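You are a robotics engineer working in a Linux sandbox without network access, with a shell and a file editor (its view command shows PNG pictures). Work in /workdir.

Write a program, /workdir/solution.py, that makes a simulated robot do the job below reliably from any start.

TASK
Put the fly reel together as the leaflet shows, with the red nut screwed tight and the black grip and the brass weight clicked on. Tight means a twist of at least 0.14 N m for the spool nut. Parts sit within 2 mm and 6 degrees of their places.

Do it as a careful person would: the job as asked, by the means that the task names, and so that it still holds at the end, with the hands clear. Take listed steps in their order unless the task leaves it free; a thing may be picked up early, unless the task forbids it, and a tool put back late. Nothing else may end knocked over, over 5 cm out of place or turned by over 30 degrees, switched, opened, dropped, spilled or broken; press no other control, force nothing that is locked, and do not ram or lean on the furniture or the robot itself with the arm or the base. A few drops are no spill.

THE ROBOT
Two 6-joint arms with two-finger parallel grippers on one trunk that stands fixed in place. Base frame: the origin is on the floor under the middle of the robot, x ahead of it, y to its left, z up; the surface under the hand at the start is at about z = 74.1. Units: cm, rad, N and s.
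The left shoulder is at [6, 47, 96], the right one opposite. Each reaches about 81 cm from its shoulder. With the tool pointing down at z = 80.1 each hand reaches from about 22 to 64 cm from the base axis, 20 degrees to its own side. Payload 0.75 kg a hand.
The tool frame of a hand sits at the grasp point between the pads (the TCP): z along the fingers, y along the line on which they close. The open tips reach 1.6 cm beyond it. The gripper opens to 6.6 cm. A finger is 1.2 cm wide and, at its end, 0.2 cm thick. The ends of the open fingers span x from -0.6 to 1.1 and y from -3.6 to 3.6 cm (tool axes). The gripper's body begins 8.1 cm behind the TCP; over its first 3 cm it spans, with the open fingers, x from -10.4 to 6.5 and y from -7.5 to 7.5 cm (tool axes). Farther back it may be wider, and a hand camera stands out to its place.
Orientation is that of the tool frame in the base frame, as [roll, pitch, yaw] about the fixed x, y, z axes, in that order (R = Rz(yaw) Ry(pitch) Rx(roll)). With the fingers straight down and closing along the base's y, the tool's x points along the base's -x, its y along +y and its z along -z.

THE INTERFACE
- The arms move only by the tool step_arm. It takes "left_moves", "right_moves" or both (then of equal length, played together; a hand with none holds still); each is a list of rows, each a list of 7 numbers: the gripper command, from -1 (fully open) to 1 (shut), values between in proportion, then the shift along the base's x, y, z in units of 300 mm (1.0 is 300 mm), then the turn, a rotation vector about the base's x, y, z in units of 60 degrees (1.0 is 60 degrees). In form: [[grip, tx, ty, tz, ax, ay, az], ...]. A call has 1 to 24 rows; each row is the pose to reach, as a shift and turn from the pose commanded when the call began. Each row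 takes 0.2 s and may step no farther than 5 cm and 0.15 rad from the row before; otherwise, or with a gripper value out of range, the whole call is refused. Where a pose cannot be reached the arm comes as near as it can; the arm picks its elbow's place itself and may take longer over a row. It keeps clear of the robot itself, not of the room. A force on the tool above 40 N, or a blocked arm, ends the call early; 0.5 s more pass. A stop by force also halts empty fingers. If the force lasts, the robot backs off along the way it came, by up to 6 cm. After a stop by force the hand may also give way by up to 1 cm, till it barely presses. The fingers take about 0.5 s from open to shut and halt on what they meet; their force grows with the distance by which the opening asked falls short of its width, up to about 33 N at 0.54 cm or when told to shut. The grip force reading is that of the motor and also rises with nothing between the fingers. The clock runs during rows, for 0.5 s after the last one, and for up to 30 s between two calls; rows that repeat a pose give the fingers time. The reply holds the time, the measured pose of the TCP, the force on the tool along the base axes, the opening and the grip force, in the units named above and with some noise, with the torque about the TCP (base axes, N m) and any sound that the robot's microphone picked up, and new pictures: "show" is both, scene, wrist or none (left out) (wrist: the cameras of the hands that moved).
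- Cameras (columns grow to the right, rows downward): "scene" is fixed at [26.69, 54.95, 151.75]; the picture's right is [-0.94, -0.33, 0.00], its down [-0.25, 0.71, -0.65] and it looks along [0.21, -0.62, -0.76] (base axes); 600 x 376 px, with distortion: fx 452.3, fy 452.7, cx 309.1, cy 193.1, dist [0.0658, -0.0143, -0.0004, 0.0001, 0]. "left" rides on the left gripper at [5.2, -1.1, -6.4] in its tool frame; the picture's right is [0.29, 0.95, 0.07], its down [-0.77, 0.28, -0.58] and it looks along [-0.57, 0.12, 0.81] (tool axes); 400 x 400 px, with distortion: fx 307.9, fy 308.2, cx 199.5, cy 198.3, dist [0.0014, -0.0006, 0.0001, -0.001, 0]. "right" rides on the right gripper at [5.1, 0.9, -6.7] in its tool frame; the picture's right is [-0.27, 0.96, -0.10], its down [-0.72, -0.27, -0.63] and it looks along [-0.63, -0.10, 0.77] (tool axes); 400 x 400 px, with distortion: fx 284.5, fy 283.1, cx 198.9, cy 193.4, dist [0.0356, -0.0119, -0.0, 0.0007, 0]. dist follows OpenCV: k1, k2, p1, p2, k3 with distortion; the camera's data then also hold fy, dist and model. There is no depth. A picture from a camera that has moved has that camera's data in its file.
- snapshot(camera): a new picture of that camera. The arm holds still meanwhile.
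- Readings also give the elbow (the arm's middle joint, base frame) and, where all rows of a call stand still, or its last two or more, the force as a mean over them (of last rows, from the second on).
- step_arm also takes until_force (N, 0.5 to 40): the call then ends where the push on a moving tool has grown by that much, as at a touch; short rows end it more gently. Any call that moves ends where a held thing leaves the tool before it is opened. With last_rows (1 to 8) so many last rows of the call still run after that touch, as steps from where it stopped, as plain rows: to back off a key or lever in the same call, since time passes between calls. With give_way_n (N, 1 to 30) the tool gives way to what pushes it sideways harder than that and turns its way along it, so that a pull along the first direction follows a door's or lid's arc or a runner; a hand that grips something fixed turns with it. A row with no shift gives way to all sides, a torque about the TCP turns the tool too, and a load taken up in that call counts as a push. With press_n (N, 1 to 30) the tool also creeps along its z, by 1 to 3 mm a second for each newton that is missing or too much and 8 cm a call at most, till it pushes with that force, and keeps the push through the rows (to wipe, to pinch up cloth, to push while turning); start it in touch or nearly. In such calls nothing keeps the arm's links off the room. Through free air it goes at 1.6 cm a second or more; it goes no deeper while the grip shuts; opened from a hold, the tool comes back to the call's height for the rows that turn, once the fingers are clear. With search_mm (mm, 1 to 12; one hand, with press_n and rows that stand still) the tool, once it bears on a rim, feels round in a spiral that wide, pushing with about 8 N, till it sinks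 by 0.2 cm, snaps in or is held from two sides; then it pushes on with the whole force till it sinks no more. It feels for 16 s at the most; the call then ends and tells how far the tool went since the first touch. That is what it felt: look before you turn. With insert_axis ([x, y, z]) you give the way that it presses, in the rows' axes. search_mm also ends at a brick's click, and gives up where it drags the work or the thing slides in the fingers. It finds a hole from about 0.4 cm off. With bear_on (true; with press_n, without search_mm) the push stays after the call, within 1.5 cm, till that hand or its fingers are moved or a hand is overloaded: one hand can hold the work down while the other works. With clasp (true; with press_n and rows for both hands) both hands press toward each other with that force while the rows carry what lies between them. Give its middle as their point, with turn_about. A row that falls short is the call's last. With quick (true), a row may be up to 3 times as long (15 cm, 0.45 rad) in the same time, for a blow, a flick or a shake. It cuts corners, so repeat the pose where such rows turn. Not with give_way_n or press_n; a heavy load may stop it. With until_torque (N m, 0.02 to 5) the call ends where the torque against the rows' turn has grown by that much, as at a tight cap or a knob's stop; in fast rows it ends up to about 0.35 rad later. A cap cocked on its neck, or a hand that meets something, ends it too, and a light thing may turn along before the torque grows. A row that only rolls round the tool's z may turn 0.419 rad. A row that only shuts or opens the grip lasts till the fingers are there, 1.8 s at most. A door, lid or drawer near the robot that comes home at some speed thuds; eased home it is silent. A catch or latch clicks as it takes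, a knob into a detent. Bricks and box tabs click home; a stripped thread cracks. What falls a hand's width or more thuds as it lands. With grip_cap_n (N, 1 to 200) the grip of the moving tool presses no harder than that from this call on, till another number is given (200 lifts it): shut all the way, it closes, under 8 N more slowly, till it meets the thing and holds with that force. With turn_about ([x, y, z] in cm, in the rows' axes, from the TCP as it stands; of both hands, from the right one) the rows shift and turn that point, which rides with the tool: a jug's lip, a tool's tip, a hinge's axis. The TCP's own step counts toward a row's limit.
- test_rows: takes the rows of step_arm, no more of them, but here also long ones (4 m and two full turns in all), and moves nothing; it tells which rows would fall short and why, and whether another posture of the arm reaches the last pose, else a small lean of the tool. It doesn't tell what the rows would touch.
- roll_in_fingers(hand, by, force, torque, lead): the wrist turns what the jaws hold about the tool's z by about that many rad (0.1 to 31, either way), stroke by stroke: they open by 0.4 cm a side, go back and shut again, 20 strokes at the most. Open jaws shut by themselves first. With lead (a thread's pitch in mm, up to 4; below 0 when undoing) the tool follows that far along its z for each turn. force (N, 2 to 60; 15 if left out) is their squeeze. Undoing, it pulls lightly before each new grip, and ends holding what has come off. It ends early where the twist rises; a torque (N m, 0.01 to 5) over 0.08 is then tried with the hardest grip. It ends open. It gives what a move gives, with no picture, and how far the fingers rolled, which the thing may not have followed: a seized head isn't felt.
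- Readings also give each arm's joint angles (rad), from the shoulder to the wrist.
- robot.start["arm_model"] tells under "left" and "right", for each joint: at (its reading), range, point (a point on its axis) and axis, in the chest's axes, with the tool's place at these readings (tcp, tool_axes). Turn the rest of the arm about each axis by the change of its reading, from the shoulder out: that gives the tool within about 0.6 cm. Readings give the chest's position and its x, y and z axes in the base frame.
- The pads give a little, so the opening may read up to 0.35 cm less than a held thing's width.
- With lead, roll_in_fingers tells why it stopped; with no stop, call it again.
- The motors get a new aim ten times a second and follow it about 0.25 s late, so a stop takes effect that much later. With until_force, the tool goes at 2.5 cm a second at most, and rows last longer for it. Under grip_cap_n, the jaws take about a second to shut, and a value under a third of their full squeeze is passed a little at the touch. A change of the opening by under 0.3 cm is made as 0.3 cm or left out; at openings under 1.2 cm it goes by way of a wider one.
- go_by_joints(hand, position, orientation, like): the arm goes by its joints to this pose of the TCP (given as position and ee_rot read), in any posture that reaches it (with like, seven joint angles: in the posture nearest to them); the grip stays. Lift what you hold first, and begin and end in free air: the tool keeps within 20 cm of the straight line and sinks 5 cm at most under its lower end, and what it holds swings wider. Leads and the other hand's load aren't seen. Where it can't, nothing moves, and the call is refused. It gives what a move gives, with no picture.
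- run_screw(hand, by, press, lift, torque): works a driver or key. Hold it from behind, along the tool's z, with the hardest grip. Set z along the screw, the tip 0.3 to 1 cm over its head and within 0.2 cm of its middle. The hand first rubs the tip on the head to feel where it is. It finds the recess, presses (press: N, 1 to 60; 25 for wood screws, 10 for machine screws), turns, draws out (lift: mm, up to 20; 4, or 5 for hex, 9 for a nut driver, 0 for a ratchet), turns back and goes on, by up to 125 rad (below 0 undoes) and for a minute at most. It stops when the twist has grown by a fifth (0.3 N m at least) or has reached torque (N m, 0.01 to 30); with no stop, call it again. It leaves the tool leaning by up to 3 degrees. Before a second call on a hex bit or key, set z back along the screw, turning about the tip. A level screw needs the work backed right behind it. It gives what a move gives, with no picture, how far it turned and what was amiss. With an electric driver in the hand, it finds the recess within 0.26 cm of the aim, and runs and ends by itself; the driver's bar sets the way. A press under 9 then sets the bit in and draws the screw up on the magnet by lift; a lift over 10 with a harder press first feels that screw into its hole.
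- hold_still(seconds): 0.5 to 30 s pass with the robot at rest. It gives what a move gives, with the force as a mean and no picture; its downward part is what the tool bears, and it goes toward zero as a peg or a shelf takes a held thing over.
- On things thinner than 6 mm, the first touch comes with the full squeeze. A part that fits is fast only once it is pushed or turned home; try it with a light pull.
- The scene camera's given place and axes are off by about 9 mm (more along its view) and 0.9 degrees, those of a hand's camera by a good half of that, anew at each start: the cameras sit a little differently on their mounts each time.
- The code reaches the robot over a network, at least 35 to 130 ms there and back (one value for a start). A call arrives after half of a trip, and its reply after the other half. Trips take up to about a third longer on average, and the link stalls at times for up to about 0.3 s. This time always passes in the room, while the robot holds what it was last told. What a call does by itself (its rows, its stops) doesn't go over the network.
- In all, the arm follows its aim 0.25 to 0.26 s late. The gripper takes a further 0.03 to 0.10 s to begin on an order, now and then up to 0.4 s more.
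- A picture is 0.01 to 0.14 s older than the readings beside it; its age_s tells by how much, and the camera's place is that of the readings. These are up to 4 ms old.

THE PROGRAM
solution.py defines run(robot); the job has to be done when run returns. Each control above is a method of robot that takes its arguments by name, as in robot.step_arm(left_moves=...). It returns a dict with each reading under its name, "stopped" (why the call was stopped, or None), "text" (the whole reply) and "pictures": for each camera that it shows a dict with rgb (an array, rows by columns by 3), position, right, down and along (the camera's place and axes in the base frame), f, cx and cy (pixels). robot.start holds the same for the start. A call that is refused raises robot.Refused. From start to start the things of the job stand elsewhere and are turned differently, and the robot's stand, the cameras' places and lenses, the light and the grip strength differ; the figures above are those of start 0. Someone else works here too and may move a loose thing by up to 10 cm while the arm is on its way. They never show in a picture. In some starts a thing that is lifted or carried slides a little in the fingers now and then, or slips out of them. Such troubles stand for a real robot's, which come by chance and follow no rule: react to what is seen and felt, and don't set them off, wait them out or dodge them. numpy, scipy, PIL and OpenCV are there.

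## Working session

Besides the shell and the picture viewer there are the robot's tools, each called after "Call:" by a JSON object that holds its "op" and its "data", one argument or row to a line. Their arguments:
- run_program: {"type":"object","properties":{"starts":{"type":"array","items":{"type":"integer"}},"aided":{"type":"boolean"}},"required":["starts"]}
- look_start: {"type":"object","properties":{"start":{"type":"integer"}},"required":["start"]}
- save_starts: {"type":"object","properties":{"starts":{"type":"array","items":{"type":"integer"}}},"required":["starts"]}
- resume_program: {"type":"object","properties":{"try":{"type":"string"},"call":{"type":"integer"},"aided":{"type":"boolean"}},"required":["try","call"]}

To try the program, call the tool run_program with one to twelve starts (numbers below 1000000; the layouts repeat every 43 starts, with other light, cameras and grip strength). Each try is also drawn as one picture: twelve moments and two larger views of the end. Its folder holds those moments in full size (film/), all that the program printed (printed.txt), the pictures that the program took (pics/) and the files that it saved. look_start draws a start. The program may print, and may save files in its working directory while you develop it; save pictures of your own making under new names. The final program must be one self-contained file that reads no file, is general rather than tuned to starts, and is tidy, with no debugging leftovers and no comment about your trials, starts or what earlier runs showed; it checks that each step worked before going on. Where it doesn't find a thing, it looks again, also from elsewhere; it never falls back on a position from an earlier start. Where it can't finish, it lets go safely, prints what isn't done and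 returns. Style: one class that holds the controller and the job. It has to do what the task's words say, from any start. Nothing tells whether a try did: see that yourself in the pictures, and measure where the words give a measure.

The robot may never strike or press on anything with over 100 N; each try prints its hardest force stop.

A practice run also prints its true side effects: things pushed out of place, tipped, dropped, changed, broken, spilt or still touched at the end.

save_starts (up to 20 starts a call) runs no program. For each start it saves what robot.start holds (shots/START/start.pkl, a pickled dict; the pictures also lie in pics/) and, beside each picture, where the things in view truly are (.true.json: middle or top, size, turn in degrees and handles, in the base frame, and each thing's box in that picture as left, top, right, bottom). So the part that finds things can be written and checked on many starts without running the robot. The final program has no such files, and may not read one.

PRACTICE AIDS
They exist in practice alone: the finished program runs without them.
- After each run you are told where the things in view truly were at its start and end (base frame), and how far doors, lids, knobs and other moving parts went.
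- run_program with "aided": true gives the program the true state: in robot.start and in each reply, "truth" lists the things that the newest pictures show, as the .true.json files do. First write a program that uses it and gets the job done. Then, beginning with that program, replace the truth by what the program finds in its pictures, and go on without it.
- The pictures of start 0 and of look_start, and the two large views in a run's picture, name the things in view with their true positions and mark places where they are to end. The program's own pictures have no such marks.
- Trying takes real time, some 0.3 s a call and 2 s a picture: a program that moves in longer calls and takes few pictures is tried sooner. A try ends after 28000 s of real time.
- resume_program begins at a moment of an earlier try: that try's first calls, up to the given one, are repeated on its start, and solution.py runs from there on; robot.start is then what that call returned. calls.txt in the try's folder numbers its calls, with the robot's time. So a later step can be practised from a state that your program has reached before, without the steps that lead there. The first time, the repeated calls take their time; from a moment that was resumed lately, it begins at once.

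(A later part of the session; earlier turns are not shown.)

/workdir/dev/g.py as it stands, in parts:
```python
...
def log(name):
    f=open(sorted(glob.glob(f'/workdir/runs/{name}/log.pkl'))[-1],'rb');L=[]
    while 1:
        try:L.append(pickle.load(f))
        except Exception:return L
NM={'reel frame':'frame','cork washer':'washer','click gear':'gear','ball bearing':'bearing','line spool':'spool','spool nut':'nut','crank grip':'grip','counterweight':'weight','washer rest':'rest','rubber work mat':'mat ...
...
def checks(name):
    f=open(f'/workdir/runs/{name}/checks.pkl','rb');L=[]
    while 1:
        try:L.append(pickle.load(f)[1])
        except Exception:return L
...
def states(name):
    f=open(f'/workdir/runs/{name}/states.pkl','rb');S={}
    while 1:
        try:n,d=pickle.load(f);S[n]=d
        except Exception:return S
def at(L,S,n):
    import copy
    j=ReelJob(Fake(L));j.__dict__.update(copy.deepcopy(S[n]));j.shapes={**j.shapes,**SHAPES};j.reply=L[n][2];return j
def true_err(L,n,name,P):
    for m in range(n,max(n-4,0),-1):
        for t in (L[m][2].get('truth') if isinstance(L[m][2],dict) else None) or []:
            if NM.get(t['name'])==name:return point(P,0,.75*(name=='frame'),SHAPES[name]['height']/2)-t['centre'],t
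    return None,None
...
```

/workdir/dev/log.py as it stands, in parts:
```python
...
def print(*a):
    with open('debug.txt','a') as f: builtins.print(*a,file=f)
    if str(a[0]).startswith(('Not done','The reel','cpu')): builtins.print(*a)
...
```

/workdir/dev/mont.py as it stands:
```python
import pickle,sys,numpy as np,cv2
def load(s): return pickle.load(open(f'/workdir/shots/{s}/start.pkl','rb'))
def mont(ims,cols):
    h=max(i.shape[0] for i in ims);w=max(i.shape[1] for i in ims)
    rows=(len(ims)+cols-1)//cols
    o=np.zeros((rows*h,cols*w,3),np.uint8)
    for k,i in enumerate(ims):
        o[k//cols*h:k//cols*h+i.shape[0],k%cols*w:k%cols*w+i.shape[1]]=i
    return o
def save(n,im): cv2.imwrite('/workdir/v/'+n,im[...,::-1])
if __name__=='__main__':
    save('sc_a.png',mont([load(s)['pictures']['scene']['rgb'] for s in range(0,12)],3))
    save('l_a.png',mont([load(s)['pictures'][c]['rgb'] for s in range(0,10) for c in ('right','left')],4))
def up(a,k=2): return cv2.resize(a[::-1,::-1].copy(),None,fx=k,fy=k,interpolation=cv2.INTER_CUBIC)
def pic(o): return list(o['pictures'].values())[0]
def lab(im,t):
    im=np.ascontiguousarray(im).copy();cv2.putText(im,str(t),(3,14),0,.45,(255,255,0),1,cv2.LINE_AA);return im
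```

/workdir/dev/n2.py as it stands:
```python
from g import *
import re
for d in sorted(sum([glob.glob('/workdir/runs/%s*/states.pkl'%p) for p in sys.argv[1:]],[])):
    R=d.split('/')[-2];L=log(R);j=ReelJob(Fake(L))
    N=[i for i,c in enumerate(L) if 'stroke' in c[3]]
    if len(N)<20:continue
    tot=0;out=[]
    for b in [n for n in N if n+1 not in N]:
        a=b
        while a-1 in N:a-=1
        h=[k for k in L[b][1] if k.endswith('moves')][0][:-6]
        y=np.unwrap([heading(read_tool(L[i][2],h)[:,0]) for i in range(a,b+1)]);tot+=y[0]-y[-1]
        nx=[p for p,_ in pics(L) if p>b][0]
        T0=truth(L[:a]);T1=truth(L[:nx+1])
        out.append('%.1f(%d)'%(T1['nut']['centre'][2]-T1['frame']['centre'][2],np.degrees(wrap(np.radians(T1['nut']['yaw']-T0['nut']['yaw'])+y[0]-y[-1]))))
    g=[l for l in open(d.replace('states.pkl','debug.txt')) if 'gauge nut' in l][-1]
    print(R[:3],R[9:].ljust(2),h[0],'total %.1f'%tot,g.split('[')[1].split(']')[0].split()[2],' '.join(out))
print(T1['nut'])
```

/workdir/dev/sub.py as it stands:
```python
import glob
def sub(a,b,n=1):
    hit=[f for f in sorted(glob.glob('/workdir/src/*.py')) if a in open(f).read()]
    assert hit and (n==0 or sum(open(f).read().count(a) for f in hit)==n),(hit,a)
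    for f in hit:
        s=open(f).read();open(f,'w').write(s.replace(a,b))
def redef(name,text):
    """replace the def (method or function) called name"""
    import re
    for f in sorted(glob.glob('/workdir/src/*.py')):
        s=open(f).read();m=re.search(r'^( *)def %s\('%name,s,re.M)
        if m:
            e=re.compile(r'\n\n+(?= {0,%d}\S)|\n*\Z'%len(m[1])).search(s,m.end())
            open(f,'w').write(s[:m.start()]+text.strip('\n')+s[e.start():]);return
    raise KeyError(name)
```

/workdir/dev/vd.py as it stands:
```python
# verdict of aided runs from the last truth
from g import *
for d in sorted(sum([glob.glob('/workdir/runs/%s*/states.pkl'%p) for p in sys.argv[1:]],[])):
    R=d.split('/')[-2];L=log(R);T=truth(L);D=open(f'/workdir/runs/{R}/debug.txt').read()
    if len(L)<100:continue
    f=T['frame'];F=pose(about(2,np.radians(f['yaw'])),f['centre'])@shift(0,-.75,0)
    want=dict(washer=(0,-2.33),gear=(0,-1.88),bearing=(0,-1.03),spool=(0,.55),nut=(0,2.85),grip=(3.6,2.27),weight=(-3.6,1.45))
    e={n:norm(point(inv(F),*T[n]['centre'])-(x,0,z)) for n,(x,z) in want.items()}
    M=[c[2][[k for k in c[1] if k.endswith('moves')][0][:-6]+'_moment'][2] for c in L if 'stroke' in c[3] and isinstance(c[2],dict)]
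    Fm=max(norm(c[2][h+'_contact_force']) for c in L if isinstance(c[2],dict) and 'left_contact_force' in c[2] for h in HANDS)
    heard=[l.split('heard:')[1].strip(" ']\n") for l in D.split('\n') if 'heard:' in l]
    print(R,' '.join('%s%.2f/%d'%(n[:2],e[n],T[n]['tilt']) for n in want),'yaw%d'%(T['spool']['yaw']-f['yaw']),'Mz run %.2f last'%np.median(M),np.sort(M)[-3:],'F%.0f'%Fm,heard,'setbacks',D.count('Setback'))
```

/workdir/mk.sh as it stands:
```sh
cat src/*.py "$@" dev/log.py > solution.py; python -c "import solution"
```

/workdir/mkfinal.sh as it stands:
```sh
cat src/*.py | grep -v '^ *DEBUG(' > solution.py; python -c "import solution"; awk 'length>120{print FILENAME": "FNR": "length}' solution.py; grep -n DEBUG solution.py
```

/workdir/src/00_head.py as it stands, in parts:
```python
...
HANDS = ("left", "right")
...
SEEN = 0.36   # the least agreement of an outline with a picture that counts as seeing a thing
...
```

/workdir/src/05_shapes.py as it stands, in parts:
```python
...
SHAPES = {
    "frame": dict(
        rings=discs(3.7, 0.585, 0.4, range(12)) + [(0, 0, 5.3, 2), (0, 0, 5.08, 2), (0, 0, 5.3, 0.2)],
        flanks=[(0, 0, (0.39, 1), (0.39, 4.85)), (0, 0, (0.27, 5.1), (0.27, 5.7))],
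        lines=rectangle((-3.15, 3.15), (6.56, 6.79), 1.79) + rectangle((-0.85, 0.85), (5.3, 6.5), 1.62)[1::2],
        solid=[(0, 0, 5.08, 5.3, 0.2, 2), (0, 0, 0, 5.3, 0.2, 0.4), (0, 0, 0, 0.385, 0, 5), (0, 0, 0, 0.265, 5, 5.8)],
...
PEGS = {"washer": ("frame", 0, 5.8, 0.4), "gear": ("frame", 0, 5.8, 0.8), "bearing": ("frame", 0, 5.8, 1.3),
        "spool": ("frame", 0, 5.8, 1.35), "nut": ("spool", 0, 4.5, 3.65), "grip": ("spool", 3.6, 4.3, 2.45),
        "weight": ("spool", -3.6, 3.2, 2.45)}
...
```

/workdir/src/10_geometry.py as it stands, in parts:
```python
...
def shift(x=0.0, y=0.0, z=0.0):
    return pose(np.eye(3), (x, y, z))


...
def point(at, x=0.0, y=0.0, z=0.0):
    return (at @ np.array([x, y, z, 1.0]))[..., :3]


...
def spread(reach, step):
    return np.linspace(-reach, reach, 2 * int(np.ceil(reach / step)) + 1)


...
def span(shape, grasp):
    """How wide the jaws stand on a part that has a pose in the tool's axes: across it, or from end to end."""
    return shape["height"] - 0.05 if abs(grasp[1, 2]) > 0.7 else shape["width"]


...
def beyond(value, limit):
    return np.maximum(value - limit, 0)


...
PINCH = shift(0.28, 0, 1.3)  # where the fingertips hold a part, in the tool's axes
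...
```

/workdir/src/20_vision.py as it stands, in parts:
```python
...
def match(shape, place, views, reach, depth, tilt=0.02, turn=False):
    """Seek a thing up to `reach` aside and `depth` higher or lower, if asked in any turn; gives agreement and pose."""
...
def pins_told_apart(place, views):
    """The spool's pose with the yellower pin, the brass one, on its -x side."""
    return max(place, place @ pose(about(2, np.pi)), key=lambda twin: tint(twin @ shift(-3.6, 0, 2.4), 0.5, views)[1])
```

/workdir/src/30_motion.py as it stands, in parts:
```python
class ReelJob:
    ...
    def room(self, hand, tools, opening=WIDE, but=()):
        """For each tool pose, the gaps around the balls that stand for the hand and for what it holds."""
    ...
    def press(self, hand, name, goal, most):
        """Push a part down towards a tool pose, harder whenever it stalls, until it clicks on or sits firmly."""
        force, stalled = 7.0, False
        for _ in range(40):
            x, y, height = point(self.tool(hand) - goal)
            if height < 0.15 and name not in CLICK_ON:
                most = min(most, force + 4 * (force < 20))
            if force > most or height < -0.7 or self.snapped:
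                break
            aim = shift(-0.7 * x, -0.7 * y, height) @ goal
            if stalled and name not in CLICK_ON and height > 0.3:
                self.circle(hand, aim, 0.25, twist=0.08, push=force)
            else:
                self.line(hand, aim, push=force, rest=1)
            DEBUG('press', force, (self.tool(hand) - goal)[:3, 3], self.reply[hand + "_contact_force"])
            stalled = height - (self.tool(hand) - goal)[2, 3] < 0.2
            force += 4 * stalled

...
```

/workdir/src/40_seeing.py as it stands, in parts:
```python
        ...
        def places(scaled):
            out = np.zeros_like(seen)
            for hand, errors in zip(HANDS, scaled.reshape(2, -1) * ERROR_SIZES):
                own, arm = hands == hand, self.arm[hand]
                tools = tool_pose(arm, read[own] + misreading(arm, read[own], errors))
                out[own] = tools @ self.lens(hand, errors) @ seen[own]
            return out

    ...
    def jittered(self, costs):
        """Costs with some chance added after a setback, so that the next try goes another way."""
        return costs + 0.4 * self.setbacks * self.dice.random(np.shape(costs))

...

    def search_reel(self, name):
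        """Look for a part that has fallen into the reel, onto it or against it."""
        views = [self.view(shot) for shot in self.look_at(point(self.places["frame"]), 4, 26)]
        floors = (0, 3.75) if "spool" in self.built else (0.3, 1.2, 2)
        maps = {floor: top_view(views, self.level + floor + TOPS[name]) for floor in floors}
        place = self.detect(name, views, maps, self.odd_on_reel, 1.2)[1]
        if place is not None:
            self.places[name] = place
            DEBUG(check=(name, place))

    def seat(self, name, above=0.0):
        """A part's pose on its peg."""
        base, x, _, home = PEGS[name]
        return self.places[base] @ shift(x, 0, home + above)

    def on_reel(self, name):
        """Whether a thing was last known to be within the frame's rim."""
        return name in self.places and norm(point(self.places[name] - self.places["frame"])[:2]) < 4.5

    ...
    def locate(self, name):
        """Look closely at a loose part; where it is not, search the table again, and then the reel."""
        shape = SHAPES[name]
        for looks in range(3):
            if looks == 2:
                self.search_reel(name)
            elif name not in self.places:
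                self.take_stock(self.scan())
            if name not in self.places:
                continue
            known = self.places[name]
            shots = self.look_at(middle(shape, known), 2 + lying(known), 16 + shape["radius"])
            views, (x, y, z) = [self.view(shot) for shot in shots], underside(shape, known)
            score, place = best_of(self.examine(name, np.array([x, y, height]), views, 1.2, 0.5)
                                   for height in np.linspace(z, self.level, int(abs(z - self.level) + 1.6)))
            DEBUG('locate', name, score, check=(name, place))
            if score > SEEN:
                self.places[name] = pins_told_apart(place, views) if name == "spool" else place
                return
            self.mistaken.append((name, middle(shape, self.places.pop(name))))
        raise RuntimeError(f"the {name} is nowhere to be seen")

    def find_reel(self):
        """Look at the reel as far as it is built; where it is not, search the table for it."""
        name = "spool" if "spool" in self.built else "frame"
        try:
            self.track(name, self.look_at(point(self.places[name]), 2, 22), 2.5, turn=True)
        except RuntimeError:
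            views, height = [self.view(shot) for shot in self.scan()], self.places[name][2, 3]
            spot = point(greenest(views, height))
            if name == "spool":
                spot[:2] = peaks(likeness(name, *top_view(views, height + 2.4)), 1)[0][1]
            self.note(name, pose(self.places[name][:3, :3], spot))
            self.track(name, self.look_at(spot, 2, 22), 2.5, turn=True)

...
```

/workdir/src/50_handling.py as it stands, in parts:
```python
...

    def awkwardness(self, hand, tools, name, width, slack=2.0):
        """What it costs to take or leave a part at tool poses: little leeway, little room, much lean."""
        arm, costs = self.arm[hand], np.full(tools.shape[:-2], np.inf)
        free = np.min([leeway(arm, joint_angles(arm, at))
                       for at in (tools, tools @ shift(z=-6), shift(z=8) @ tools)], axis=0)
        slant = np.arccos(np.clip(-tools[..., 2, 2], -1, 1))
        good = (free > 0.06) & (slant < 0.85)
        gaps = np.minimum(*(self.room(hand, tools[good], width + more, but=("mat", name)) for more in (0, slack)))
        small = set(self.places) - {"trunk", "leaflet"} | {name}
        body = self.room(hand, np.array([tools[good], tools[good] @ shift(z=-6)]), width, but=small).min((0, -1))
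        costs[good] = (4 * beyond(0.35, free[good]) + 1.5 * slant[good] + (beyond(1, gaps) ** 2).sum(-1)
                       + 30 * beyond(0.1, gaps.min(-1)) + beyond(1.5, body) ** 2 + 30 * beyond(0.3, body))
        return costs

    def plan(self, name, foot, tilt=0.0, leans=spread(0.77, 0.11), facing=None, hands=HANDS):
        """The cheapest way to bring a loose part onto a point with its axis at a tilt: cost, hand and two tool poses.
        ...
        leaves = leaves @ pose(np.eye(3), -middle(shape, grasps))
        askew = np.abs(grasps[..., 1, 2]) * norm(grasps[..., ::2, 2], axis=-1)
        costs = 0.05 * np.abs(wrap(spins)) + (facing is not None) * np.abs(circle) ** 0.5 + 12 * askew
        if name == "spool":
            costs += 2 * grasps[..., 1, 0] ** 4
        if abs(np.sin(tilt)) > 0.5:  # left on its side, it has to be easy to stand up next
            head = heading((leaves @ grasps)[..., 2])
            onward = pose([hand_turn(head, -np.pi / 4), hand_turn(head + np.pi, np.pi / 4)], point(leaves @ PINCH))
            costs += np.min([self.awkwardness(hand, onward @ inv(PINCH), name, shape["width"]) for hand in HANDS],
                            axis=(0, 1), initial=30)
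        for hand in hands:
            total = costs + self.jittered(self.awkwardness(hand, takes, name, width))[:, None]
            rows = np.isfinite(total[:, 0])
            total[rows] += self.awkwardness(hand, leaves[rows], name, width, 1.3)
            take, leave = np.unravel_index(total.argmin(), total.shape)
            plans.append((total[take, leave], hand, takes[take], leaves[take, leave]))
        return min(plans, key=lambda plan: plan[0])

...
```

```bash
cd /workdir/dev && python - <<'E'
from sub import *
sub('''    def awkwardness(self, hand, tools, name, width, slack=2.0):
''','''    def slack(self, name):
        """How much wider than a part the jaws open to take it; in the reel there is little room for that."""
        return 0.9 if name in PEGS and self.on_reel(name) else 2.0

    def awkwardness(self, hand, tools, name, width, slack):
''')
sub("self.jittered(self.awkwardness(hand, takes, name, width))[:, None]","self.jittered(self.awkwardness(hand, takes, name, width, self.slack(name)))[:, None]")
sub('''        if name == "spool":
            costs += 2 * grasps[..., 1, 0] ** 4
''','''        if shape["height"] < 1:  # pinched askew, a disc flips on edge
            costs += 100 * beyond(askew, 0.1)
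        if name == "spool":
            costs += 2 * grasps[..., 1, 0] ** 4
''')
E
cat > s2.py <<'E'
from g import *
for R in sorted(glob.glob('/workdir/runs/033*/')):
    R=R.split('/')[-2];L=log(R);S=states(R)
    for c in checks(R):
        if c['what']==['locate'] and norm(point(c['place']-S[c['n']]['places']['frame'])[:2])<8:
            n,name=c['n'],c['name'];e,t=true_err(L,n,name,c['place'])
            if e is None or norm(e)>2:continue
            j=at(L,S,n);j.places[name]=c['place'];j.setbacks=0
            sc=[l for l in open(f'/workdir/runs/{R}/debug.txt') if l.startswith(f'{n} locate')][0].split()[3]
            cost,hand,take,leave=j.plan(name,point(j.seat(name,.5)),0,spread(.66,.11))
            G=inv(take)@c['place'];w=span(SHAPES[name],G)
            print(R,n,name,sc,'reel' if 'search_reel' in L[n-3][3]+L[n-4][3] else '',point(inv(j.places['frame'])@c['place']),t['tilt'],'cost %.1f askew %.2f'%(cost,G[1,2]),[round(j.room(hand,take,w+m,but=('mat',name)).min(),2) for m in (0,j.slack(name))])
E
python s2.py
```

```text
033_start11 135 washer 0.82 reel [-3.12  0.49  1.25] 22 cost 6.0 askew -0.01 [np.float64(0.54), np.float64(0.28)]
033_start11 261 gear 0.74 reel [-2.58  1.67  0.78] 8 cost 7.3 askew -0.00 [np.float64(0.13), np.float64(0.13)]
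033_start15 128 washer 0.83 reel [-2.21  2.71  1.15] 24 cost 11.7 askew 0.06 [np.float64(0.32), np.float64(0.05)]
033_start19 240 spool 0.72  [5.78 3.06 1.62] 20 cost 1.2 askew 0.04 [np.float64(2.87), np.float64(2.99)]
033_start2 130 washer 0.80 reel [-1.95  2.62  1.31] 23 cost 6.6 askew 0.00 [np.float64(0.4), np.float64(0.12)]
033_start2 199 washer 0.80 reel [-1.88  2.56  1.14] 22 cost 6.8 askew -0.01 [np.float64(0.4), np.float64(0.13)]
033_start2 268 washer 0.83 reel [-1.85  2.4   1.25] 22 cost 5.5 askew -0.01 [np.float64(0.49), np.float64(0.34)]
033_start2 337 washer 0.85 reel [-1.84  2.4   1.18] 21 cost 5.8 askew -0.01 [np.float64(0.44), np.float64(0.3)]
033_start2 407 washer 0.82 reel [-1.59  2.14  0.43] 0 cost 23.9 askew -0.00 [np.float64(-0.23), np.float64(-0.23)]
033_start2 534 gear 0.58 reel [-3.1   2.45  1.45] 32 cost 12.4 askew 0.06 [np.float64(0.22), np.float64(0.01)]
033_start20 156 washer 0.75 reel [-3.22  1.12  1.33] 24 cost 10.2 askew -0.04 [np.float64(0.35), np.float64(0.08)]
033_start20 343 washer 0.22 reel [-3.54  2.11  1.41] 90 cost 28.5 askew -0.00 [np.float64(-0.37), np.float64(-0.36)]
033_start36 142 washer 0.82 reel [-3.41 -0.05  1.3 ] 24 cost 7.2 askew -0.03 [np.float64(0.38), np.float64(0.1)]
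033_start36 272 washer 0.12 reel [-3.45  1.04  1.83] 90 cost 18.9 askew -0.00 [np.float64(-0.2), np.float64(-0.19)]
033_start36 393 washer 0.14 reel [-3.15  1.1   1.44] 90 cost 23.3 askew -0.07 [np.float64(-0.2), np.float64(-0.29)]
033_start37 514 grip 0.30  [-5.3  -2.61  0.87] 86 cost inf askew -0.00 [np.float64(2.07), np.float64(2.24)]
033_start37 537 grip 0.55  [-5.48 -2.06  0.8 ] 86 cost inf askew 0.00 [np.float64(1.97), np.float64(2.1)]
033_start6 203 bearing 0.54  [5.15 4.67 0.02] 180 cost 6.0 askew -0.00 [np.float64(0.95), np.float64(0.59)]
033_start6 271 spool 0.72  [6.06 4.61 1.32] 17 cost 2.5 askew 0.01 [np.float64(3.23), np.float64(3.03)]
```

```bash
cd /workdir/dev && python - <<'E'
from sub import *
sub('''            if score > SEEN:
                self.places[name] = pins_told_apart(place, views) if name == "spool" else place
''','''            if score > SEEN + 0.14 * (looks == 2):
                self.places[name] = pins_told_apart(place, views) if name == "spool" else place
''')
sub('''self.awkwardness(hand, onward @ inv(PINCH), name, shape["width"]) for hand in HANDS],''','''self.awkwardness(hand, onward @ inv(PINCH), name, shape["width"], 2) for hand in HANDS],''')
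E
cd ..; grep -n "awkwardness(" src/*.py; sh mkfinal.sh; sh mk.sh dev/drop2.py
```

```text
src/50_handling.py:7:    def awkwardness(self, hand, tools, name, width, slack):
src/50_handling.py:50:            costs += np.min([self.awkwardness(hand, onward @ inv(PINCH), name, shape["width"], 2) for hand in HANDS],
src/50_handling.py:53:            total = costs + self.jittered(self.awkwardness(hand, takes, name, width, self.slack(name)))[:, None]
src/50_handling.py:55:            total[rows] += self.awkwardness(hand, leaves[rows], name, width, 1.3)
src/50_handling.py:63:        costs = np.array([self.awkwardness(hand, tools, name, opening, 1)
src/50_handling.py:188:        costs += self.awkwardness(hand, tools, name, span(SHAPES[name], grasp), 1.3)
```

Call:
{"op": "run_program", "data": {
  "starts": [36,15,20,2,1,4,8,13,16,21],
  "aided": true
}}

```text
start 36: the program ran to its end; ended at 1313 s after 623 calls; force stops 1, the hardest at 40 N; side effects: none; picture: runs/034_start36/film.png
truly, at the start (base frame, cm): reel frame middle [32.9, -3.4, 76.3], turned -93.0 degrees; cork washer middle [27.1, 18.8, 75.1], turned -115.0 degrees; click gear middle [33.3, 16.7, 75.1], turned 75.0 degrees; ball bearing middle [36.7, 21.9, 74.0], turned 8.0 degrees; line spool middle [31.0, -19.9, 75.5], turned -161.0 degrees; spool nut middle [19.6, -11.4, 74.1], turned 151.0 degrees; crank grip middle [43.0, -19.0, 74.2], turned 63.0 degrees; washer rest middle [33.1, 16.9, 74.1], turned 76.0 degrees; rubber work mat middle [31.7, -3.3, 73.2], turned -93.0 degrees; fly reel leaflet middle [62.4, -18.9, 86.3], turned -83.0 degrees
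truly, at the end (base frame, cm): reel frame middle [32.6, -4.0, 76.3], turned -133.0 degrees; cork washer middle [32.0, -3.4, 74.0], turned -110.0 degrees; click gear middle [32.1, -3.4, 74.4], turned 33.0 degrees; ball bearing middle [32.1, -3.4, 75.3], turned -33.0 degrees; line spool middle [32.1, -3.5, 76.8], turned -133.0 degrees; spool nut middle [32.1, -3.4, 79.1], turned 37.0 degrees; crank grip middle [29.7, -6.1, 78.5], turned -164.0 degrees; counterweight middle [34.6, -0.9, 77.8], turned -146.0 degrees; washer rest middle [33.1, 16.9, 74.1], turned 76.0 degrees; fly reel leaflet middle [62.4, -18.9, 86.3], turned -83.0 degrees
The reel is put together.
cpu 185 calls 623

start 15: the program ran to its end; ended at 1369 s after 647 calls; force stops 0; side effects: none; picture: runs/034_start15/film.png
truly, at the start (base frame, cm): reel frame middle [44.5, -0.6, 77.9], turned -94.0 degrees; cork washer middle [52.9, 18.2, 76.7], turned -79.0 degrees; click gear middle [45.8, 18.9, 76.7], turned 87.0 degrees; ball bearing middle [36.6, -10.3, 75.6], turned 97.0 degrees; line spool middle [40.3, -26.6, 77.1], turned 77.0 degrees; spool nut middle [54.2, 0.4, 75.7], turned 29.0 degrees; crank grip middle [32.8, -15.8, 75.8], turned -172.0 degrees; counterweight middle [52.6, -22.2, 75.6], turned -173.0 degrees; rubber work mat middle [43.3, -0.5, 74.8], turned -94.0 degrees; washer rest middle [46.1, 18.9, 75.7], turned -96.0 degrees
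truly, at the end (base frame, cm): reel frame middle [39.8, 3.7, 77.9], turned -104.0 degrees; line spool middle [39.0, 3.9, 78.4], turned -102.0 degrees; spool nut middle [39.0, 3.9, 80.7], turned -124.0 degrees; crank grip middle [38.3, 0.4, 80.2], turned -167.0 degrees; counterweight middle [39.7, 7.4, 79.3], turned 157.0 degrees; washer rest middle [46.1, 18.9, 75.7], turned -96.0 degrees
The reel is put together.
cpu 174 calls 647

start 20: the program ran to its end; ended at 1543 s after 723 calls; force stops 0; side effects: none; picture: runs/034_start20/film.png
truly, at the start (base frame, cm): reel frame middle [42.6, -4.7, 76.5], turned -92.0 degrees; cork washer middle [36.9, 13.8, 75.3], turned -104.0 degrees; click gear middle [44.2, 12.9, 75.4], turned -94.0 degrees; ball bearing middle [50.6, 6.2, 74.2], turned 2.0 degrees; line spool middle [46.6, -26.7, 75.7], turned -13.0 degrees; spool nut middle [38.3, -28.6, 74.3], turned 96.0 degrees; crank grip middle [29.2, -30.9, 74.4], turned -68.0 degrees; counterweight middle [57.7, -7.0, 73.9], turned 110.0 degrees; rubber work mat middle [41.3, -4.7, 73.5], turned -92.0 degrees; washer rest middle [43.9, 13.0, 74.4], turned 85.0 degrees; fly reel leaflet middle [71.8, -4.1, 86.6], turned -91.0 degrees
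truly, at the end (base frame, cm): reel frame middle [36.0, -3.5, 76.5], turned -96.0 degrees; line spool middle [35.3, -3.5, 77.1], turned -95.0 degrees; spool nut middle [35.2, -3.4, 79.4], turned -168.0 degrees; crank grip middle [34.9, -7.0, 78.8], turned -173.0 degrees; counterweight middle [35.6, 0.1, 78.0], turned 154.0 degrees; washer rest middle [43.9, 13.0, 74.4], turned 85.0 degrees
The reel is put together.
cpu 210 calls 723

start 2: the program ran to its end; ended at 1944 s after 870 calls; force stops 0; side effects: none; picture: runs/034_start2/film.png
truly, at the start (base frame, cm): reel frame middle [42.0, 0.9, 76.3], turned -83.0 degrees; cork washer middle [45.5, 22.0, 75.1], turned 111.0 degrees; click gear middle [39.3, 20.0, 75.2], turned 121.0 degrees; ball bearing middle [23.9, 0.7, 73.7], turned -2.0 degrees; line spool middle [47.8, -24.0, 75.5], turned 3.0 degrees; spool nut middle [51.7, -3.2, 74.1], turned 103.0 degrees; crank grip middle [31.4, -14.2, 74.2], turned 17.0 degrees; counterweight middle [46.0, -12.4, 74.0], turned 30.0 degrees; washer rest middle [39.4, 19.7, 74.2], turned -69.0 degrees; rubber work mat middle [40.7, 0.8, 73.3], turned -83.0 degrees; fly reel leaflet middle [69.2, 3.9, 86.4], turned -84.0 degrees
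truly, at the end (base frame, cm): reel frame middle [34.4, 3.5, 76.3], turned -88.0 degrees; line spool middle [33.6, 3.4, 76.9], turned -89.0 degrees; spool nut middle [33.7, 3.4, 79.2], turned 76.0 degrees; crank grip middle [33.7, -0.2, 78.6], turned 86.0 degrees; counterweight middle [33.6, 7.0, 77.8], turned 90.0 degrees; washer rest middle [39.5, 19.7, 74.2], turned -69.0 degrees
The reel is put together.
cpu 335 calls 870

start 1: the program ran to its end; ended at 1677 s after 737 calls; force stops 0; side effects: none; picture: runs/034_start1/film.png
truly, at the start (base frame, cm): reel frame middle [35.5, -6.8, 76.4], turned -87.0 degrees; cork washer middle [27.0, 12.1, 75.2], turned 55.0 degrees; click gear middle [33.9, 10.4, 75.2], turned 78.0 degrees; ball bearing middle [53.3, -8.8, 73.8], turned -150.0 degrees; line spool middle [43.8, -31.0, 75.6], turned -57.0 degrees; spool nut middle [34.6, -33.3, 74.2], turned -160.0 degrees; crank grip middle [30.7, 5.6, 74.3], turned 164.0 degrees; counterweight middle [22.5, -26.9, 74.1], turned -74.0 degrees; washer rest middle [33.5, 10.5, 74.2], turned 76.0 degrees; rubber work mat middle [34.2, -6.9, 73.3], turned -87.0 degrees; fly reel leaflet middle [68.3, -15.0, 86.5], turned -96.0 degrees
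truly, at the end (base frame, cm): reel frame middle [35.0, -7.0, 76.4], turned -101.0 degrees; line spool middle [34.2, -6.9, 77.0], turned -101.0 degrees; spool nut middle [34.2, -6.9, 79.2], turned -76.0 degrees; crank grip middle [33.5, -10.4, 78.7], turned 24.0 degrees; counterweight middle [34.9, -3.4, 77.9], turned -117.0 degrees; washer rest middle [33.5, 10.5, 74.2], turned 76.0 degrees; rubber work mat middle [34.2, -6.8, 73.3], turned -87.0 degrees; fly reel leaflet middle [68.3, -15.0, 86.5], turned -96.0 degrees
The reel is put together.
cpu 291 calls 737

start 4: the program ran to its end; ended at 1280 s after 620 calls; force stops 0; side effects: none; picture: runs/034_start4/film.png
truly, at the start (base frame, cm): reel frame middle [45.2, -10.6, 77.5], turned -94.0 degrees; cork washer middle [37.0, 10.7, 76.3], turned -90.0 degrees; click gear middle [43.2, 8.7, 76.3], turned 75.0 degrees; ball bearing middle [46.1, 14.8, 75.2], turned 66.0 degrees; line spool middle [43.8, -30.6, 76.7], turned -124.0 degrees; spool nut middle [48.4, -22.3, 75.3], turned -151.0 degrees; crank grip middle [35.9, -9.8, 75.4], turned -102.0 degrees; counterweight middle [27.5, -18.4, 74.9], turned 45.0 degrees; washer rest middle [43.2, 8.7, 75.3], turned 72.0 degrees; rubber work mat middle [44.0, -10.5, 74.4], turned -94.0 degrees; fly reel leaflet middle [73.6, -5.5, 87.5], turned -92.0 degrees
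truly, at the end (base frame, cm): reel frame middle [45.8, -12.5, 77.5], turned -100.0 degrees; line spool middle [45.1, -12.3, 78.0], turned -100.0 degrees; spool nut middle [45.0, -12.4, 80.3], turned 21.0 degrees; crank grip middle [44.5, -15.9, 79.8], turned 132.0 degrees; rubber work mat middle [44.0, -10.5, 74.4], turned -94.0 degrees; washer rest middle [43.2, 8.7, 75.3], turned 72.0 degrees
The reel is put together.
cpu 162 calls 620

start 8: the program ran to its end; ended at 1457 s after 691 calls; force stops 0; side effects: none; picture: runs/034_start8/film.png
truly, at the start (base frame, cm): reel frame middle [43.7, -9.5, 77.2], turned -101.0 degrees; cork washer middle [41.8, 14.3, 76.0], turned -111.0 degrees; click gear middle [47.3, 10.8, 76.0], turned -116.0 degrees; ball bearing middle [39.4, 5.7, 74.9], turned -91.0 degrees; line spool middle [45.9, -31.3, 76.4], turned 28.0 degrees; spool nut middle [44.8, -23.4, 75.0], turned -57.0 degrees; crank grip middle [40.4, -25.1, 75.1], turned -168.0 degrees; counterweight middle [27.4, -29.4, 74.9], turned 54.0 degrees; rubber work mat middle [42.4, -9.3, 74.1], turned -101.0 degrees; washer rest middle [47.3, 10.8, 75.0], turned 60.0 degrees; fly reel leaflet middle [73.4, -14.1, 87.2], turned -95.0 degrees
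truly, at the end (base frame, cm): reel frame middle [36.9, -5.1, 77.2], turned -107.0 degrees; line spool middle [36.2, -4.9, 77.7], turned -107.0 degrees; spool nut middle [36.2, -4.9, 80.0], turned -4.0 degrees; crank grip middle [35.2, -8.3, 79.4], turned 125.0 degrees; counterweight middle [37.3, -1.4, 78.6], turned 24.0 degrees; washer rest middle [47.3, 10.8, 75.0], turned 60.0 degrees; rubber work mat middle [42.4, -9.3, 74.1], turned -101.0 degrees
The reel is put together.
cpu 197 calls 691

start 13: the program ran to its end; ended at 1283 s after 605 calls; force stops 0; side effects: none; picture: runs/034_start13/film.png
truly, at the start (base frame, cm): reel frame middle [40.8, -2.2, 77.3], turned -83.0 degrees; cork washer middle [45.0, 19.8, 76.1], turned -79.0 degrees; click gear middle [39.2, 16.0, 76.1], turned -73.0 degrees; ball bearing middle [28.0, 23.0, 75.0], turned 125.0 degrees; line spool middle [47.2, -22.7, 76.5], turned -144.0 degrees; spool nut middle [30.5, -26.9, 75.1], turned -97.0 degrees; crank grip middle [30.0, -3.9, 75.2], turned -40.0 degrees; counterweight middle [39.3, -18.9, 75.0], turned -129.0 degrees; rubber work mat middle [39.6, -2.3, 74.2], turned -83.0 degrees; washer rest middle [39.1, 16.3, 75.1], turned -60.0 degrees; fly reel leaflet middle [71.8, -3.7, 87.3], turned -101.0 degrees
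truly, at the end (base frame, cm): reel frame middle [40.8, -8.8, 77.3], turned -91.0 degrees; line spool middle [40.0, -8.7, 77.8], turned -91.0 degrees; spool nut middle [40.0, -8.7, 80.1], turned 0.0 degrees; crank grip middle [39.9, -12.3, 79.6], turned 69.0 degrees; washer rest middle [39.1, 16.3, 75.1], turned -60.0 degrees
The reel is put together.
cpu 166 calls 605

start 16: the program ran to its end; ended at 1717 s after 804 calls; force stops 0; side effects: none; picture: runs/034_start16/film.png
truly, at the start (base frame, cm): reel frame middle [46.0, 3.6, 78.0], turned -87.0 degrees; cork washer middle [35.3, 21.2, 76.8], turned -90.0 degrees; click gear middle [42.1, 20.5, 76.8], turned -94.0 degrees; ball bearing middle [32.7, -5.7, 75.7], turned -34.0 degrees; line spool middle [47.7, -24.7, 77.1], turned -116.0 degrees; spool nut middle [32.6, -9.3, 75.8], turned -128.0 degrees; crank grip middle [54.8, 0.8, 75.9], turned 166.0 degrees; counterweight middle [57.3, -11.8, 75.7], turned 45.0 degrees; washer rest middle [41.9, 20.6, 75.8], turned 83.0 degrees; rubber work mat middle [44.8, 3.5, 74.9], turned -87.0 degrees
truly, at the end (base frame, cm): reel frame middle [37.3, 2.8, 78.0], turned -91.0 degrees; line spool middle [36.6, 2.8, 78.5], turned -90.0 degrees; spool nut middle [36.6, 2.8, 80.8], turned 13.0 degrees; crank grip middle [36.6, -0.8, 80.3], turned -127.0 degrees; counterweight middle [36.5, 6.4, 79.4], turned 4.0 degrees; washer rest middle [42.0, 20.6, 75.8], turned 83.0 degrees
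The reel is put together.
cpu 298 calls 804

start 21: the program ran to its end; ended at 1447 s after 694 calls; force stops 0; side effects: none; picture: runs/034_start21/film.png
truly, at the start (base frame, cm): reel frame middle [49.3, -4.3, 77.5], turned -87.0 degrees; cork washer middle [41.5, 16.4, 76.3], turned -100.0 degrees; click gear middle [47.5, 15.6, 76.4], turned 115.0 degrees; ball bearing middle [36.5, 19.1, 75.2], turned 147.0 degrees; line spool middle [56.8, -20.8, 76.7], turned 177.0 degrees; spool nut middle [33.6, -38.1, 75.0], turned -80.0 degrees; crank grip middle [45.2, -23.1, 75.4], turned -134.0 degrees; counterweight middle [51.3, -34.5, 74.9], turned -174.0 degrees; washer rest middle [48.0, 15.8, 75.4], turned 85.0 degrees; rubber work mat middle [48.0, -4.4, 74.5], turned -87.0 degrees
truly, at the end (base frame, cm): reel frame middle [42.2, -9.7, 77.5], turned -96.0 degrees; cork washer middle [41.5, -9.6, 75.2], turned -2.0 degrees; click gear middle [41.5, -9.6, 75.6], turned 40.0 degrees; ball bearing middle [41.5, -9.6, 76.5], turned 126.0 degrees; line spool middle [41.4, -9.6, 78.1], turned -98.0 degrees; spool nut middle [41.5, -9.6, 80.4], turned 120.0 degrees; crank grip middle [41.0, -13.2, 79.8], turned -37.0 degrees; counterweight middle [41.9, -6.0, 79.0], turned -179.0 degrees; washer rest middle [48.0, 15.8, 75.4], turned 85.0 degrees
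The reel is put together.
cpu 176 calls 694
```

```bash
cd /workdir && sh mkfinal.sh; cp -r src old/src_034; for d in runs/034*/; do echo "== $d"; grep "TESTD\|Setback" $d/debug.txt | grep -v "test drop" | cut -d[ -f1 | uniq -c | tr -s ' ' | tr '\n' ';' | cut -c1-700; done; cd dev; python vd.py 034; python n2.py 034;  grep -B22 "Setback: the .* arm stopped" ../runs/034_start36/debug.txt | cut -c1-200
```

```text
== runs/034_start1/
 1 TESTDROP grip ; 1 TESTDROP weight ;
== runs/034_start13/
 1 TESTDROP gear ; 1 TESTDROP spool ;
== runs/034_start15/
 1 TESTDROP frame ; 1 TESTDROP washer ; 1 TESTDROP nut ;
== runs/034_start16/
 1 TESTDROP spool ; 1 Setback: the weight is not where it was.; 1 TESTDROP weight ;
== runs/034_start2/
 1 TESTDROP washer ; 1 TESTDROP gear ; 2 Setback: the gear is nowhere to be seen.;
== runs/034_start20/
 1 TESTDROP frame ; 1 TESTDROP washer ; 1 TESTDROP grip ;
== runs/034_start21/
 1 TESTDROP frame ; 1 TESTDROP bearing ; 1 TESTDROP spool ;
== runs/034_start36/
 1 TESTDROP washer ; 1 Setback: the right arm stopped (stopped in row 3 (right hand): the force on the tool passed its limit at 40 N (the readings are from after the stop); the commanded pose is now the measured one).; 1 TESTDROP spool ;
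== runs/034_start4/
 1 TESTDROP frame ; 1 TESTDROP bearing ; 1 TESTDROP grip ;
== runs/034_start8/
 1 TESTDROP gear ; 1 TESTDROP nut ; 1 Setback: the nut is nowhere to be seen.;
034_start1 wa0.06/0 ge0.09/0 be0.08/1 sp0.09/1 nu0.09/0 gr0.08/1 we0.10/1 yaw0 Mz run 0.06 last [0.27 0.3  0.37] F30 ['snap', 'snap'] setbacks 2
034_start13 wa0.06/0 ge0.10/180 be0.06/1 sp0.11/1 nu0.11/0 gr0.13/1 we0.10/1 yaw0 Mz run 0.06 last [0.29 0.32 0.38] F29 ['snap', 'snap'] setbacks 2
034_start15 wa0.08/0 ge0.09/0 be0.08/1 sp0.09/1 nu0.09/0 gr0.10/1 we0.25/1 yaw2 Mz run 0.08 last [0.35 0.36 0.43] F29 ['snap', 'snap'] setbacks 3
034_start16 wa0.09/0 ge0.06/0 be0.14/1 sp0.07/1 nu0.07/0 gr0.12/1 we0.12/1 yaw1 Mz run 0.11 last [0.28 0.33 0.33] F29 ['snap', 'snap'] setbacks 3
034_start2 wa0.09/0 ge0.09/0 be0.09/1 sp0.10/1 nu0.10/0 gr0.11/1 we0.12/1 yaw-1 Mz run 0.09 last [0.3  0.33 0.33] F27 ['snap', 'snap'] setbacks 4
034_start20 wa0.10/0 ge0.12/0 be0.10/1 sp0.10/1 nu0.08/0 gr0.04/1 we0.08/1 yaw1 Mz run 0.08 last [0.24 0.3  0.31] F30 ['thud', 'snap', 'snap'] setbacks 3
034_start21 wa0.06/0 ge0.05/0 be0.06/1 sp0.08/1 nu0.07/0 gr0.08/1 we0.10/1 yaw-2 Mz run 0.07 last [0.35 0.39 0.39] F30 ['snap', 'snap'] setbacks 3
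034_start36 wa0.11/0 ge0.10/0 be0.11/0 sp0.07/0 nu0.11/0 gr0.13/0 we0.11/0 yaw0 Mz run 0.08 last [0.4  0.41 0.44] F29 ['snap', 'snap'] setbacks 3
034_start4 wa0.07/0 ge0.05/0 be0.07/1 sp0.09/1 nu0.08/0 gr0.07/1 we0.06/1 yaw0 Mz run 0.07 last [0.28 0.31 0.37] F30 ['snap', 'snap'] setbacks 3
034_start8 wa0.09/0 ge0.08/0 be0.07/0 sp0.06/0 nu0.06/0 gr0.10/0 we0.09/0 yaw0 Mz run 0.11 last [0.25 0.31 0.35] F31 ['snap', 'snap'] setbacks 3
034 1  r total 38.5 -0. 3.4(1) 3.3(0) 3.2(0) 3.1(0) 3.0(0) 3.0(0) 2.9(0) 2.8(6) 2.8(20)
034 13 r total 37.6 0.01 3.3(-10) 3.3(-2) 3.2(14) 3.1(-15) 3.0(-14) 2.9(-17) 2.8(-12) 2.8(41)
034 15 l total 38.1 0.03 3.3(1) 3.3(0) 3.2(1) 3.1(0) 3.0(0) 2.9(0) 2.9(0) 2.8(1) 2.8(9)
034 16 l total 38.8 0.01 3.3(0) 3.2(3) 3.2(1) 3.1(0) 3.0(-3) 2.9(0) 2.9(17) 2.8(14) 2.8(15)
034 2  l total 38.0 0.01 3.4(1) 3.3(0) 3.2(0) 3.1(5) 3.1(-1) 3.0(2) 2.9(0) 2.9(0) 2.9(7)
034 20 r total 37.6 0.02 3.4(-16) 3.3(-13) 3.2(-8) 3.1(-13) 3.1(-7) 3.0(0) 2.9(1) 2.9(7) 2.9(36)
034 21 r total 38.2 -0.01 3.4(0) 3.3(0) 3.2(3) 3.1(0) 3.0(0) 3.0(0) 2.9(0) 2.9(7) 2.9(7)
034 36 r total 39.7 0.03 3.4(17) 3.3(0) 3.2(15) 3.1(-12) 3.0(-6) 2.9(16) 2.9(-1) 2.8(15) 2.8(31)
034 4  r total 37.7 -0.01 3.4(2) 3.3(13) 3.2(-2) 3.1(-5) 3.0(-17) 2.9(-16) 2.9(-6) 2.8(16) 2.8(7)
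034 8  r total 38.0 0.02 3.3(0) 3.3(3) 3.2(1) 3.1(0) 3.0(0) 2.9(0) 2.9(0) 2.8(4) 2.8(3)
{'name': 'spool nut', 'centre': [36.2, -4.9, 80.0], 'size': [2.7, 2.7, 1.4], 'yaw': -4.0, 'tilt': 0, 'foot_top_z': [79.3, 80.7]}
225 lower 0.52 [ 0.01 -0.07  0.15] [ 2.3 -2.9  3.1]
226 lower 0.26 [-0.02 -0.03 -0.  ] [-1.8  3.7  3.4]
227 lower 0.00 [ 0.05 -0.1   0.04] [ 1.9 -3.1  3.1]
228 press 7.00 [-0.03  0.04  0.31] [ 3.  -7.4  6. ]
229 press 7.00 [-0.    0.02 -0.  ] [-1.4  0.5 10.2]
230 press 7.00 [ 0.01 -0.   -0.03] [-5.8  9.2  9.2]
231 press 11.00 [ 0.01 -0.01 -0.25] [-2.4  1.5 12. ]
232 press 11.00 [-0.02  0.07 -0.39] [-4.4  7.7 12.1]
238 track frame 0.73 [0.96 0.99 0.99] [-0.03  0.05 -0.02] | TRUE frame [0.34 0.15 0.01] tilt 0/0 dyaw -0
238 gauge bearing 0.72 [-0.03  0.03  2.87] [-0.75 -0.26] [0.69 0.73 0.82] | TRUE bearing [0.41 0.21 0.08] tilt 1/1
241 track frame 0.78 [0.52] [0.   0.03 0.04] | TRUE frame [0.34 0.18 0.05] tilt 0/0 dyaw -0
244 lower 3.35 [0.05 0.09 0.15] [4.  5.1 2.8]
245 lower 3.11 [0.07 0.08 0.06] [-0.5 -1.7  4.3]
246 lower 2.88 [0.06 0.07 0.26] [-0.4 -1.6  3.5]
247 lower 2.64 [0.1  0.13 0.42] [3.7 6.6 9.4]
248 press 7.00 [0.07 0.07 2.64] [ 9.1 14.6 10.6]
249 press 11.00 [-0.16 -0.26  1.89] [5.4 7.7 8.5]
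250 press 11.00 [-0.12 -0.21  1.63] [ -7.3 -13.4  11.9]
251 press 11.00 [-0.08 -0.17  1.39] [-4.1 -6.2 15.1]
252 press 11.00 [-0.09 -0.18  1.3 ] [-1.2 -2.9 15.4]
253 press 15.00 [-0.27 -0.53 -0.1 ] [-4.6 -8.2  8.7]
   # 254 ['stopped in row 3 (right hand): the force on the tool passed its limit at 40 N (the readings are from after the stop); the commanded pose is now the measured one']
Setback: the right arm stopped (stopped in row 3 (right hand): the force on the tool passed its limit at 40 N (the readings are from after the stop); the commanded pose is now the measured one).
```

```bash
cd /workdir/dev; grep -A14 "Setback: the .* arm stopped" ../runs/034_start36/debug.txt | grep -v lower | cut -c1-160; python - <<'E'
from g import *
L=log('034_start36')
for i in range(250,256):
    o=L[i][2];T={NM.get(t['name']):t for t in o.get('truth') or []}
    print(i,o['right_position'],o['right_contact_force'],o['right_grip_width'],T.get('bearing',{}).get('centre'),T.get('frame',{}).get('centre'),L[i][3][-3:-1])
import re
v=[]
for f in sorted(glob.glob('/workdir/runs/0[23]*/debug.txt')):
    if f.split('/')[-2]<'027':continue
    for l in open(f):
        m=re.match(r'(\d+) press (\S+) \[(.*?)\] \[(.*?)\]',l)
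        if m:p=np.array(m[3].split(),float);F=np.array(m[4].split(),float);v.append((norm(p[:2]),norm(F),norm(F[:2]),f.split('/')[-2],m[1],m[2]))
print(len(v),np.percentile([x[0] for x in v],[50,90,99]));print(*[(round(x[0],2),round(x[1]),*x[3:]) for x in sorted(v)[-6:]],sep='\n');print(*[(round(x[0],2),round(x[1]),round(x[2]),*x[3:]) for x in sorted(v,key=lambda x:x[1])[-6:]],sep='\n')
E
```

```text
Setback: the right arm stopped (stopped in row 3 (right hand): the force on the tool passed its limit at 40 N (the readings are from after the stop); the comman
261 track frame 0.76 [0.97 0.98] [-0.   -0.03 -0.08] | TRUE frame [ 0.34  0.14 -0.03] tilt 0/0 dyaw -0
264 track frame 0.75 [0.99 0.99 0.99] [ 0.05 -0.02  0.08] | TRUE frame [0.39 0.13 0.04] tilt 1/0 dyaw 0
264 gauge bearing 0.52 [-0.04 -0.07  0.06] [ 1.75 -1.1 ] [0.69 0.48 0.53] | TRUE bearing [0.38 0.19 0.11] tilt 2/0
266 track frame 0.83 [0.51] [-0.04 -0.   -0.01] | TRUE frame [0.35 0.13 0.04] tilt 0/0 dyaw -0
272 press 7.00 [ 0.07  0.01 -0.14] [ 0.9 -0.5  7.1]
273 press 11.00 [ 0.07 -0.   -0.14] [ 5.   6.4 10.9]
279 track frame 0.79 [1.   0.99 0.99] [-0.    0.01 -0.02] | TRUE frame [0.45 0.14 0.02] tilt 0/0 dyaw 0
279 gauge bearing 0.53 [-0.03 -0.02 -0.02] [ 0.02 -0.89] [0.72 0.44 0.62] | TRUE bearing [0.38 0.19 0.  ] tilt 1/0
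279 ===== spool t 689.70 cpu 142.42
281 locate spool 0.78 | TRUE spool [0.43 0.14 0.07] tilt 0/0 dyaw -0
281 plan spool 0.09 right [ 31.68 -19.62  77.77] [-0. -0. -1.] [32.76 -2.36 79.57] [-0.  0. -1.]
250 [32.81, -3.4, 79.18] [-7.3, -13.4, 11.9] 1.07 [32.4, -2.8, 77.0] [33.1, -2.9, 76.3] ['follow', '_dropping']
251 [32.85, -3.37, 78.94] [-4.1, -6.2, 15.1] 1.07 [32.4, -2.8, 76.8] [33.1, -2.9, 76.3] ['follow', '_dropping']
252 [32.84, -3.38, 78.85] [-1.2, -2.9, 15.4] 1.07 [32.4, -2.8, 76.7] [33.2, -2.8, 76.3] ['follow', '_dropping']
253 [32.66, -3.73, 77.46] [-4.6, -8.2, 8.7] 1.07 [32.4, -2.8, 75.3] [33.2, -2.8, 76.3] ['follow', '_dropping']
254 [32.68, -3.64, 77.41] [0.0, -0.4, 3.1] 1.04 [32.4, -2.8, 75.2] [33.2, -2.8, 76.3] ['follow', '_dropping']
255 [32.68, -3.64, 77.42] [4.9, 7.1, 2.7] 1.07 [32.4, -2.8, 75.2] [33.2, -2.8, 76.3] ['_dropping', 'send']
1423 [0.13 0.28 0.42]
(np.float64(0.5), 7, '033_start11', '718', '7.00')
(np.float64(0.51), 12, '030_start25', '202', '15.00')
(np.float64(0.52), 12, '033_start11', '342', '15.00')
(np.float64(0.52), 10, '028_start4', '250', '15.00')
(np.float64(0.59), 13, '034_start36', '253', '15.00')
(np.float64(0.6), 14, '028_start6', '207', '15.00')
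(np.float64(0.22), 33, 3, '030_start34', '206', '23.00')
(np.float64(0.28), 33, 4, '027_start17', '185', '23.00')
(np.float64(0.27), 33, 12, '031_start25', '411', '23.00')
(np.float64(0.28), 34, 6, '029_start24', '162', '23.00')
(np.float64(0.13), 34, 11, '028_start8', '215', '23.00')
(np.float64(0.48), 34, 26, '028_start6', '208', '15.00')
```

```bash
cd /workdir/dev && python - <<'E'
from sub import *
sub('''            aim = shift(-0.7 * x, -0.7 * y, height) @ goal
''','''            aim = shift(*-0.7 * np.clip((x, y), -0.22, 0.22), height) @ goal
''')
E
cd ..; sh mk.sh; python -c "print([430+i for i in range(0,40,4)],[(430+i)%43 for i in range(0,40,4)])"
```

```text
[430, 434, 438, 442, 446, 450, 454, 458, 462, 466] [0, 4, 8, 12, 16, 20, 24, 28, 32, 36]
```

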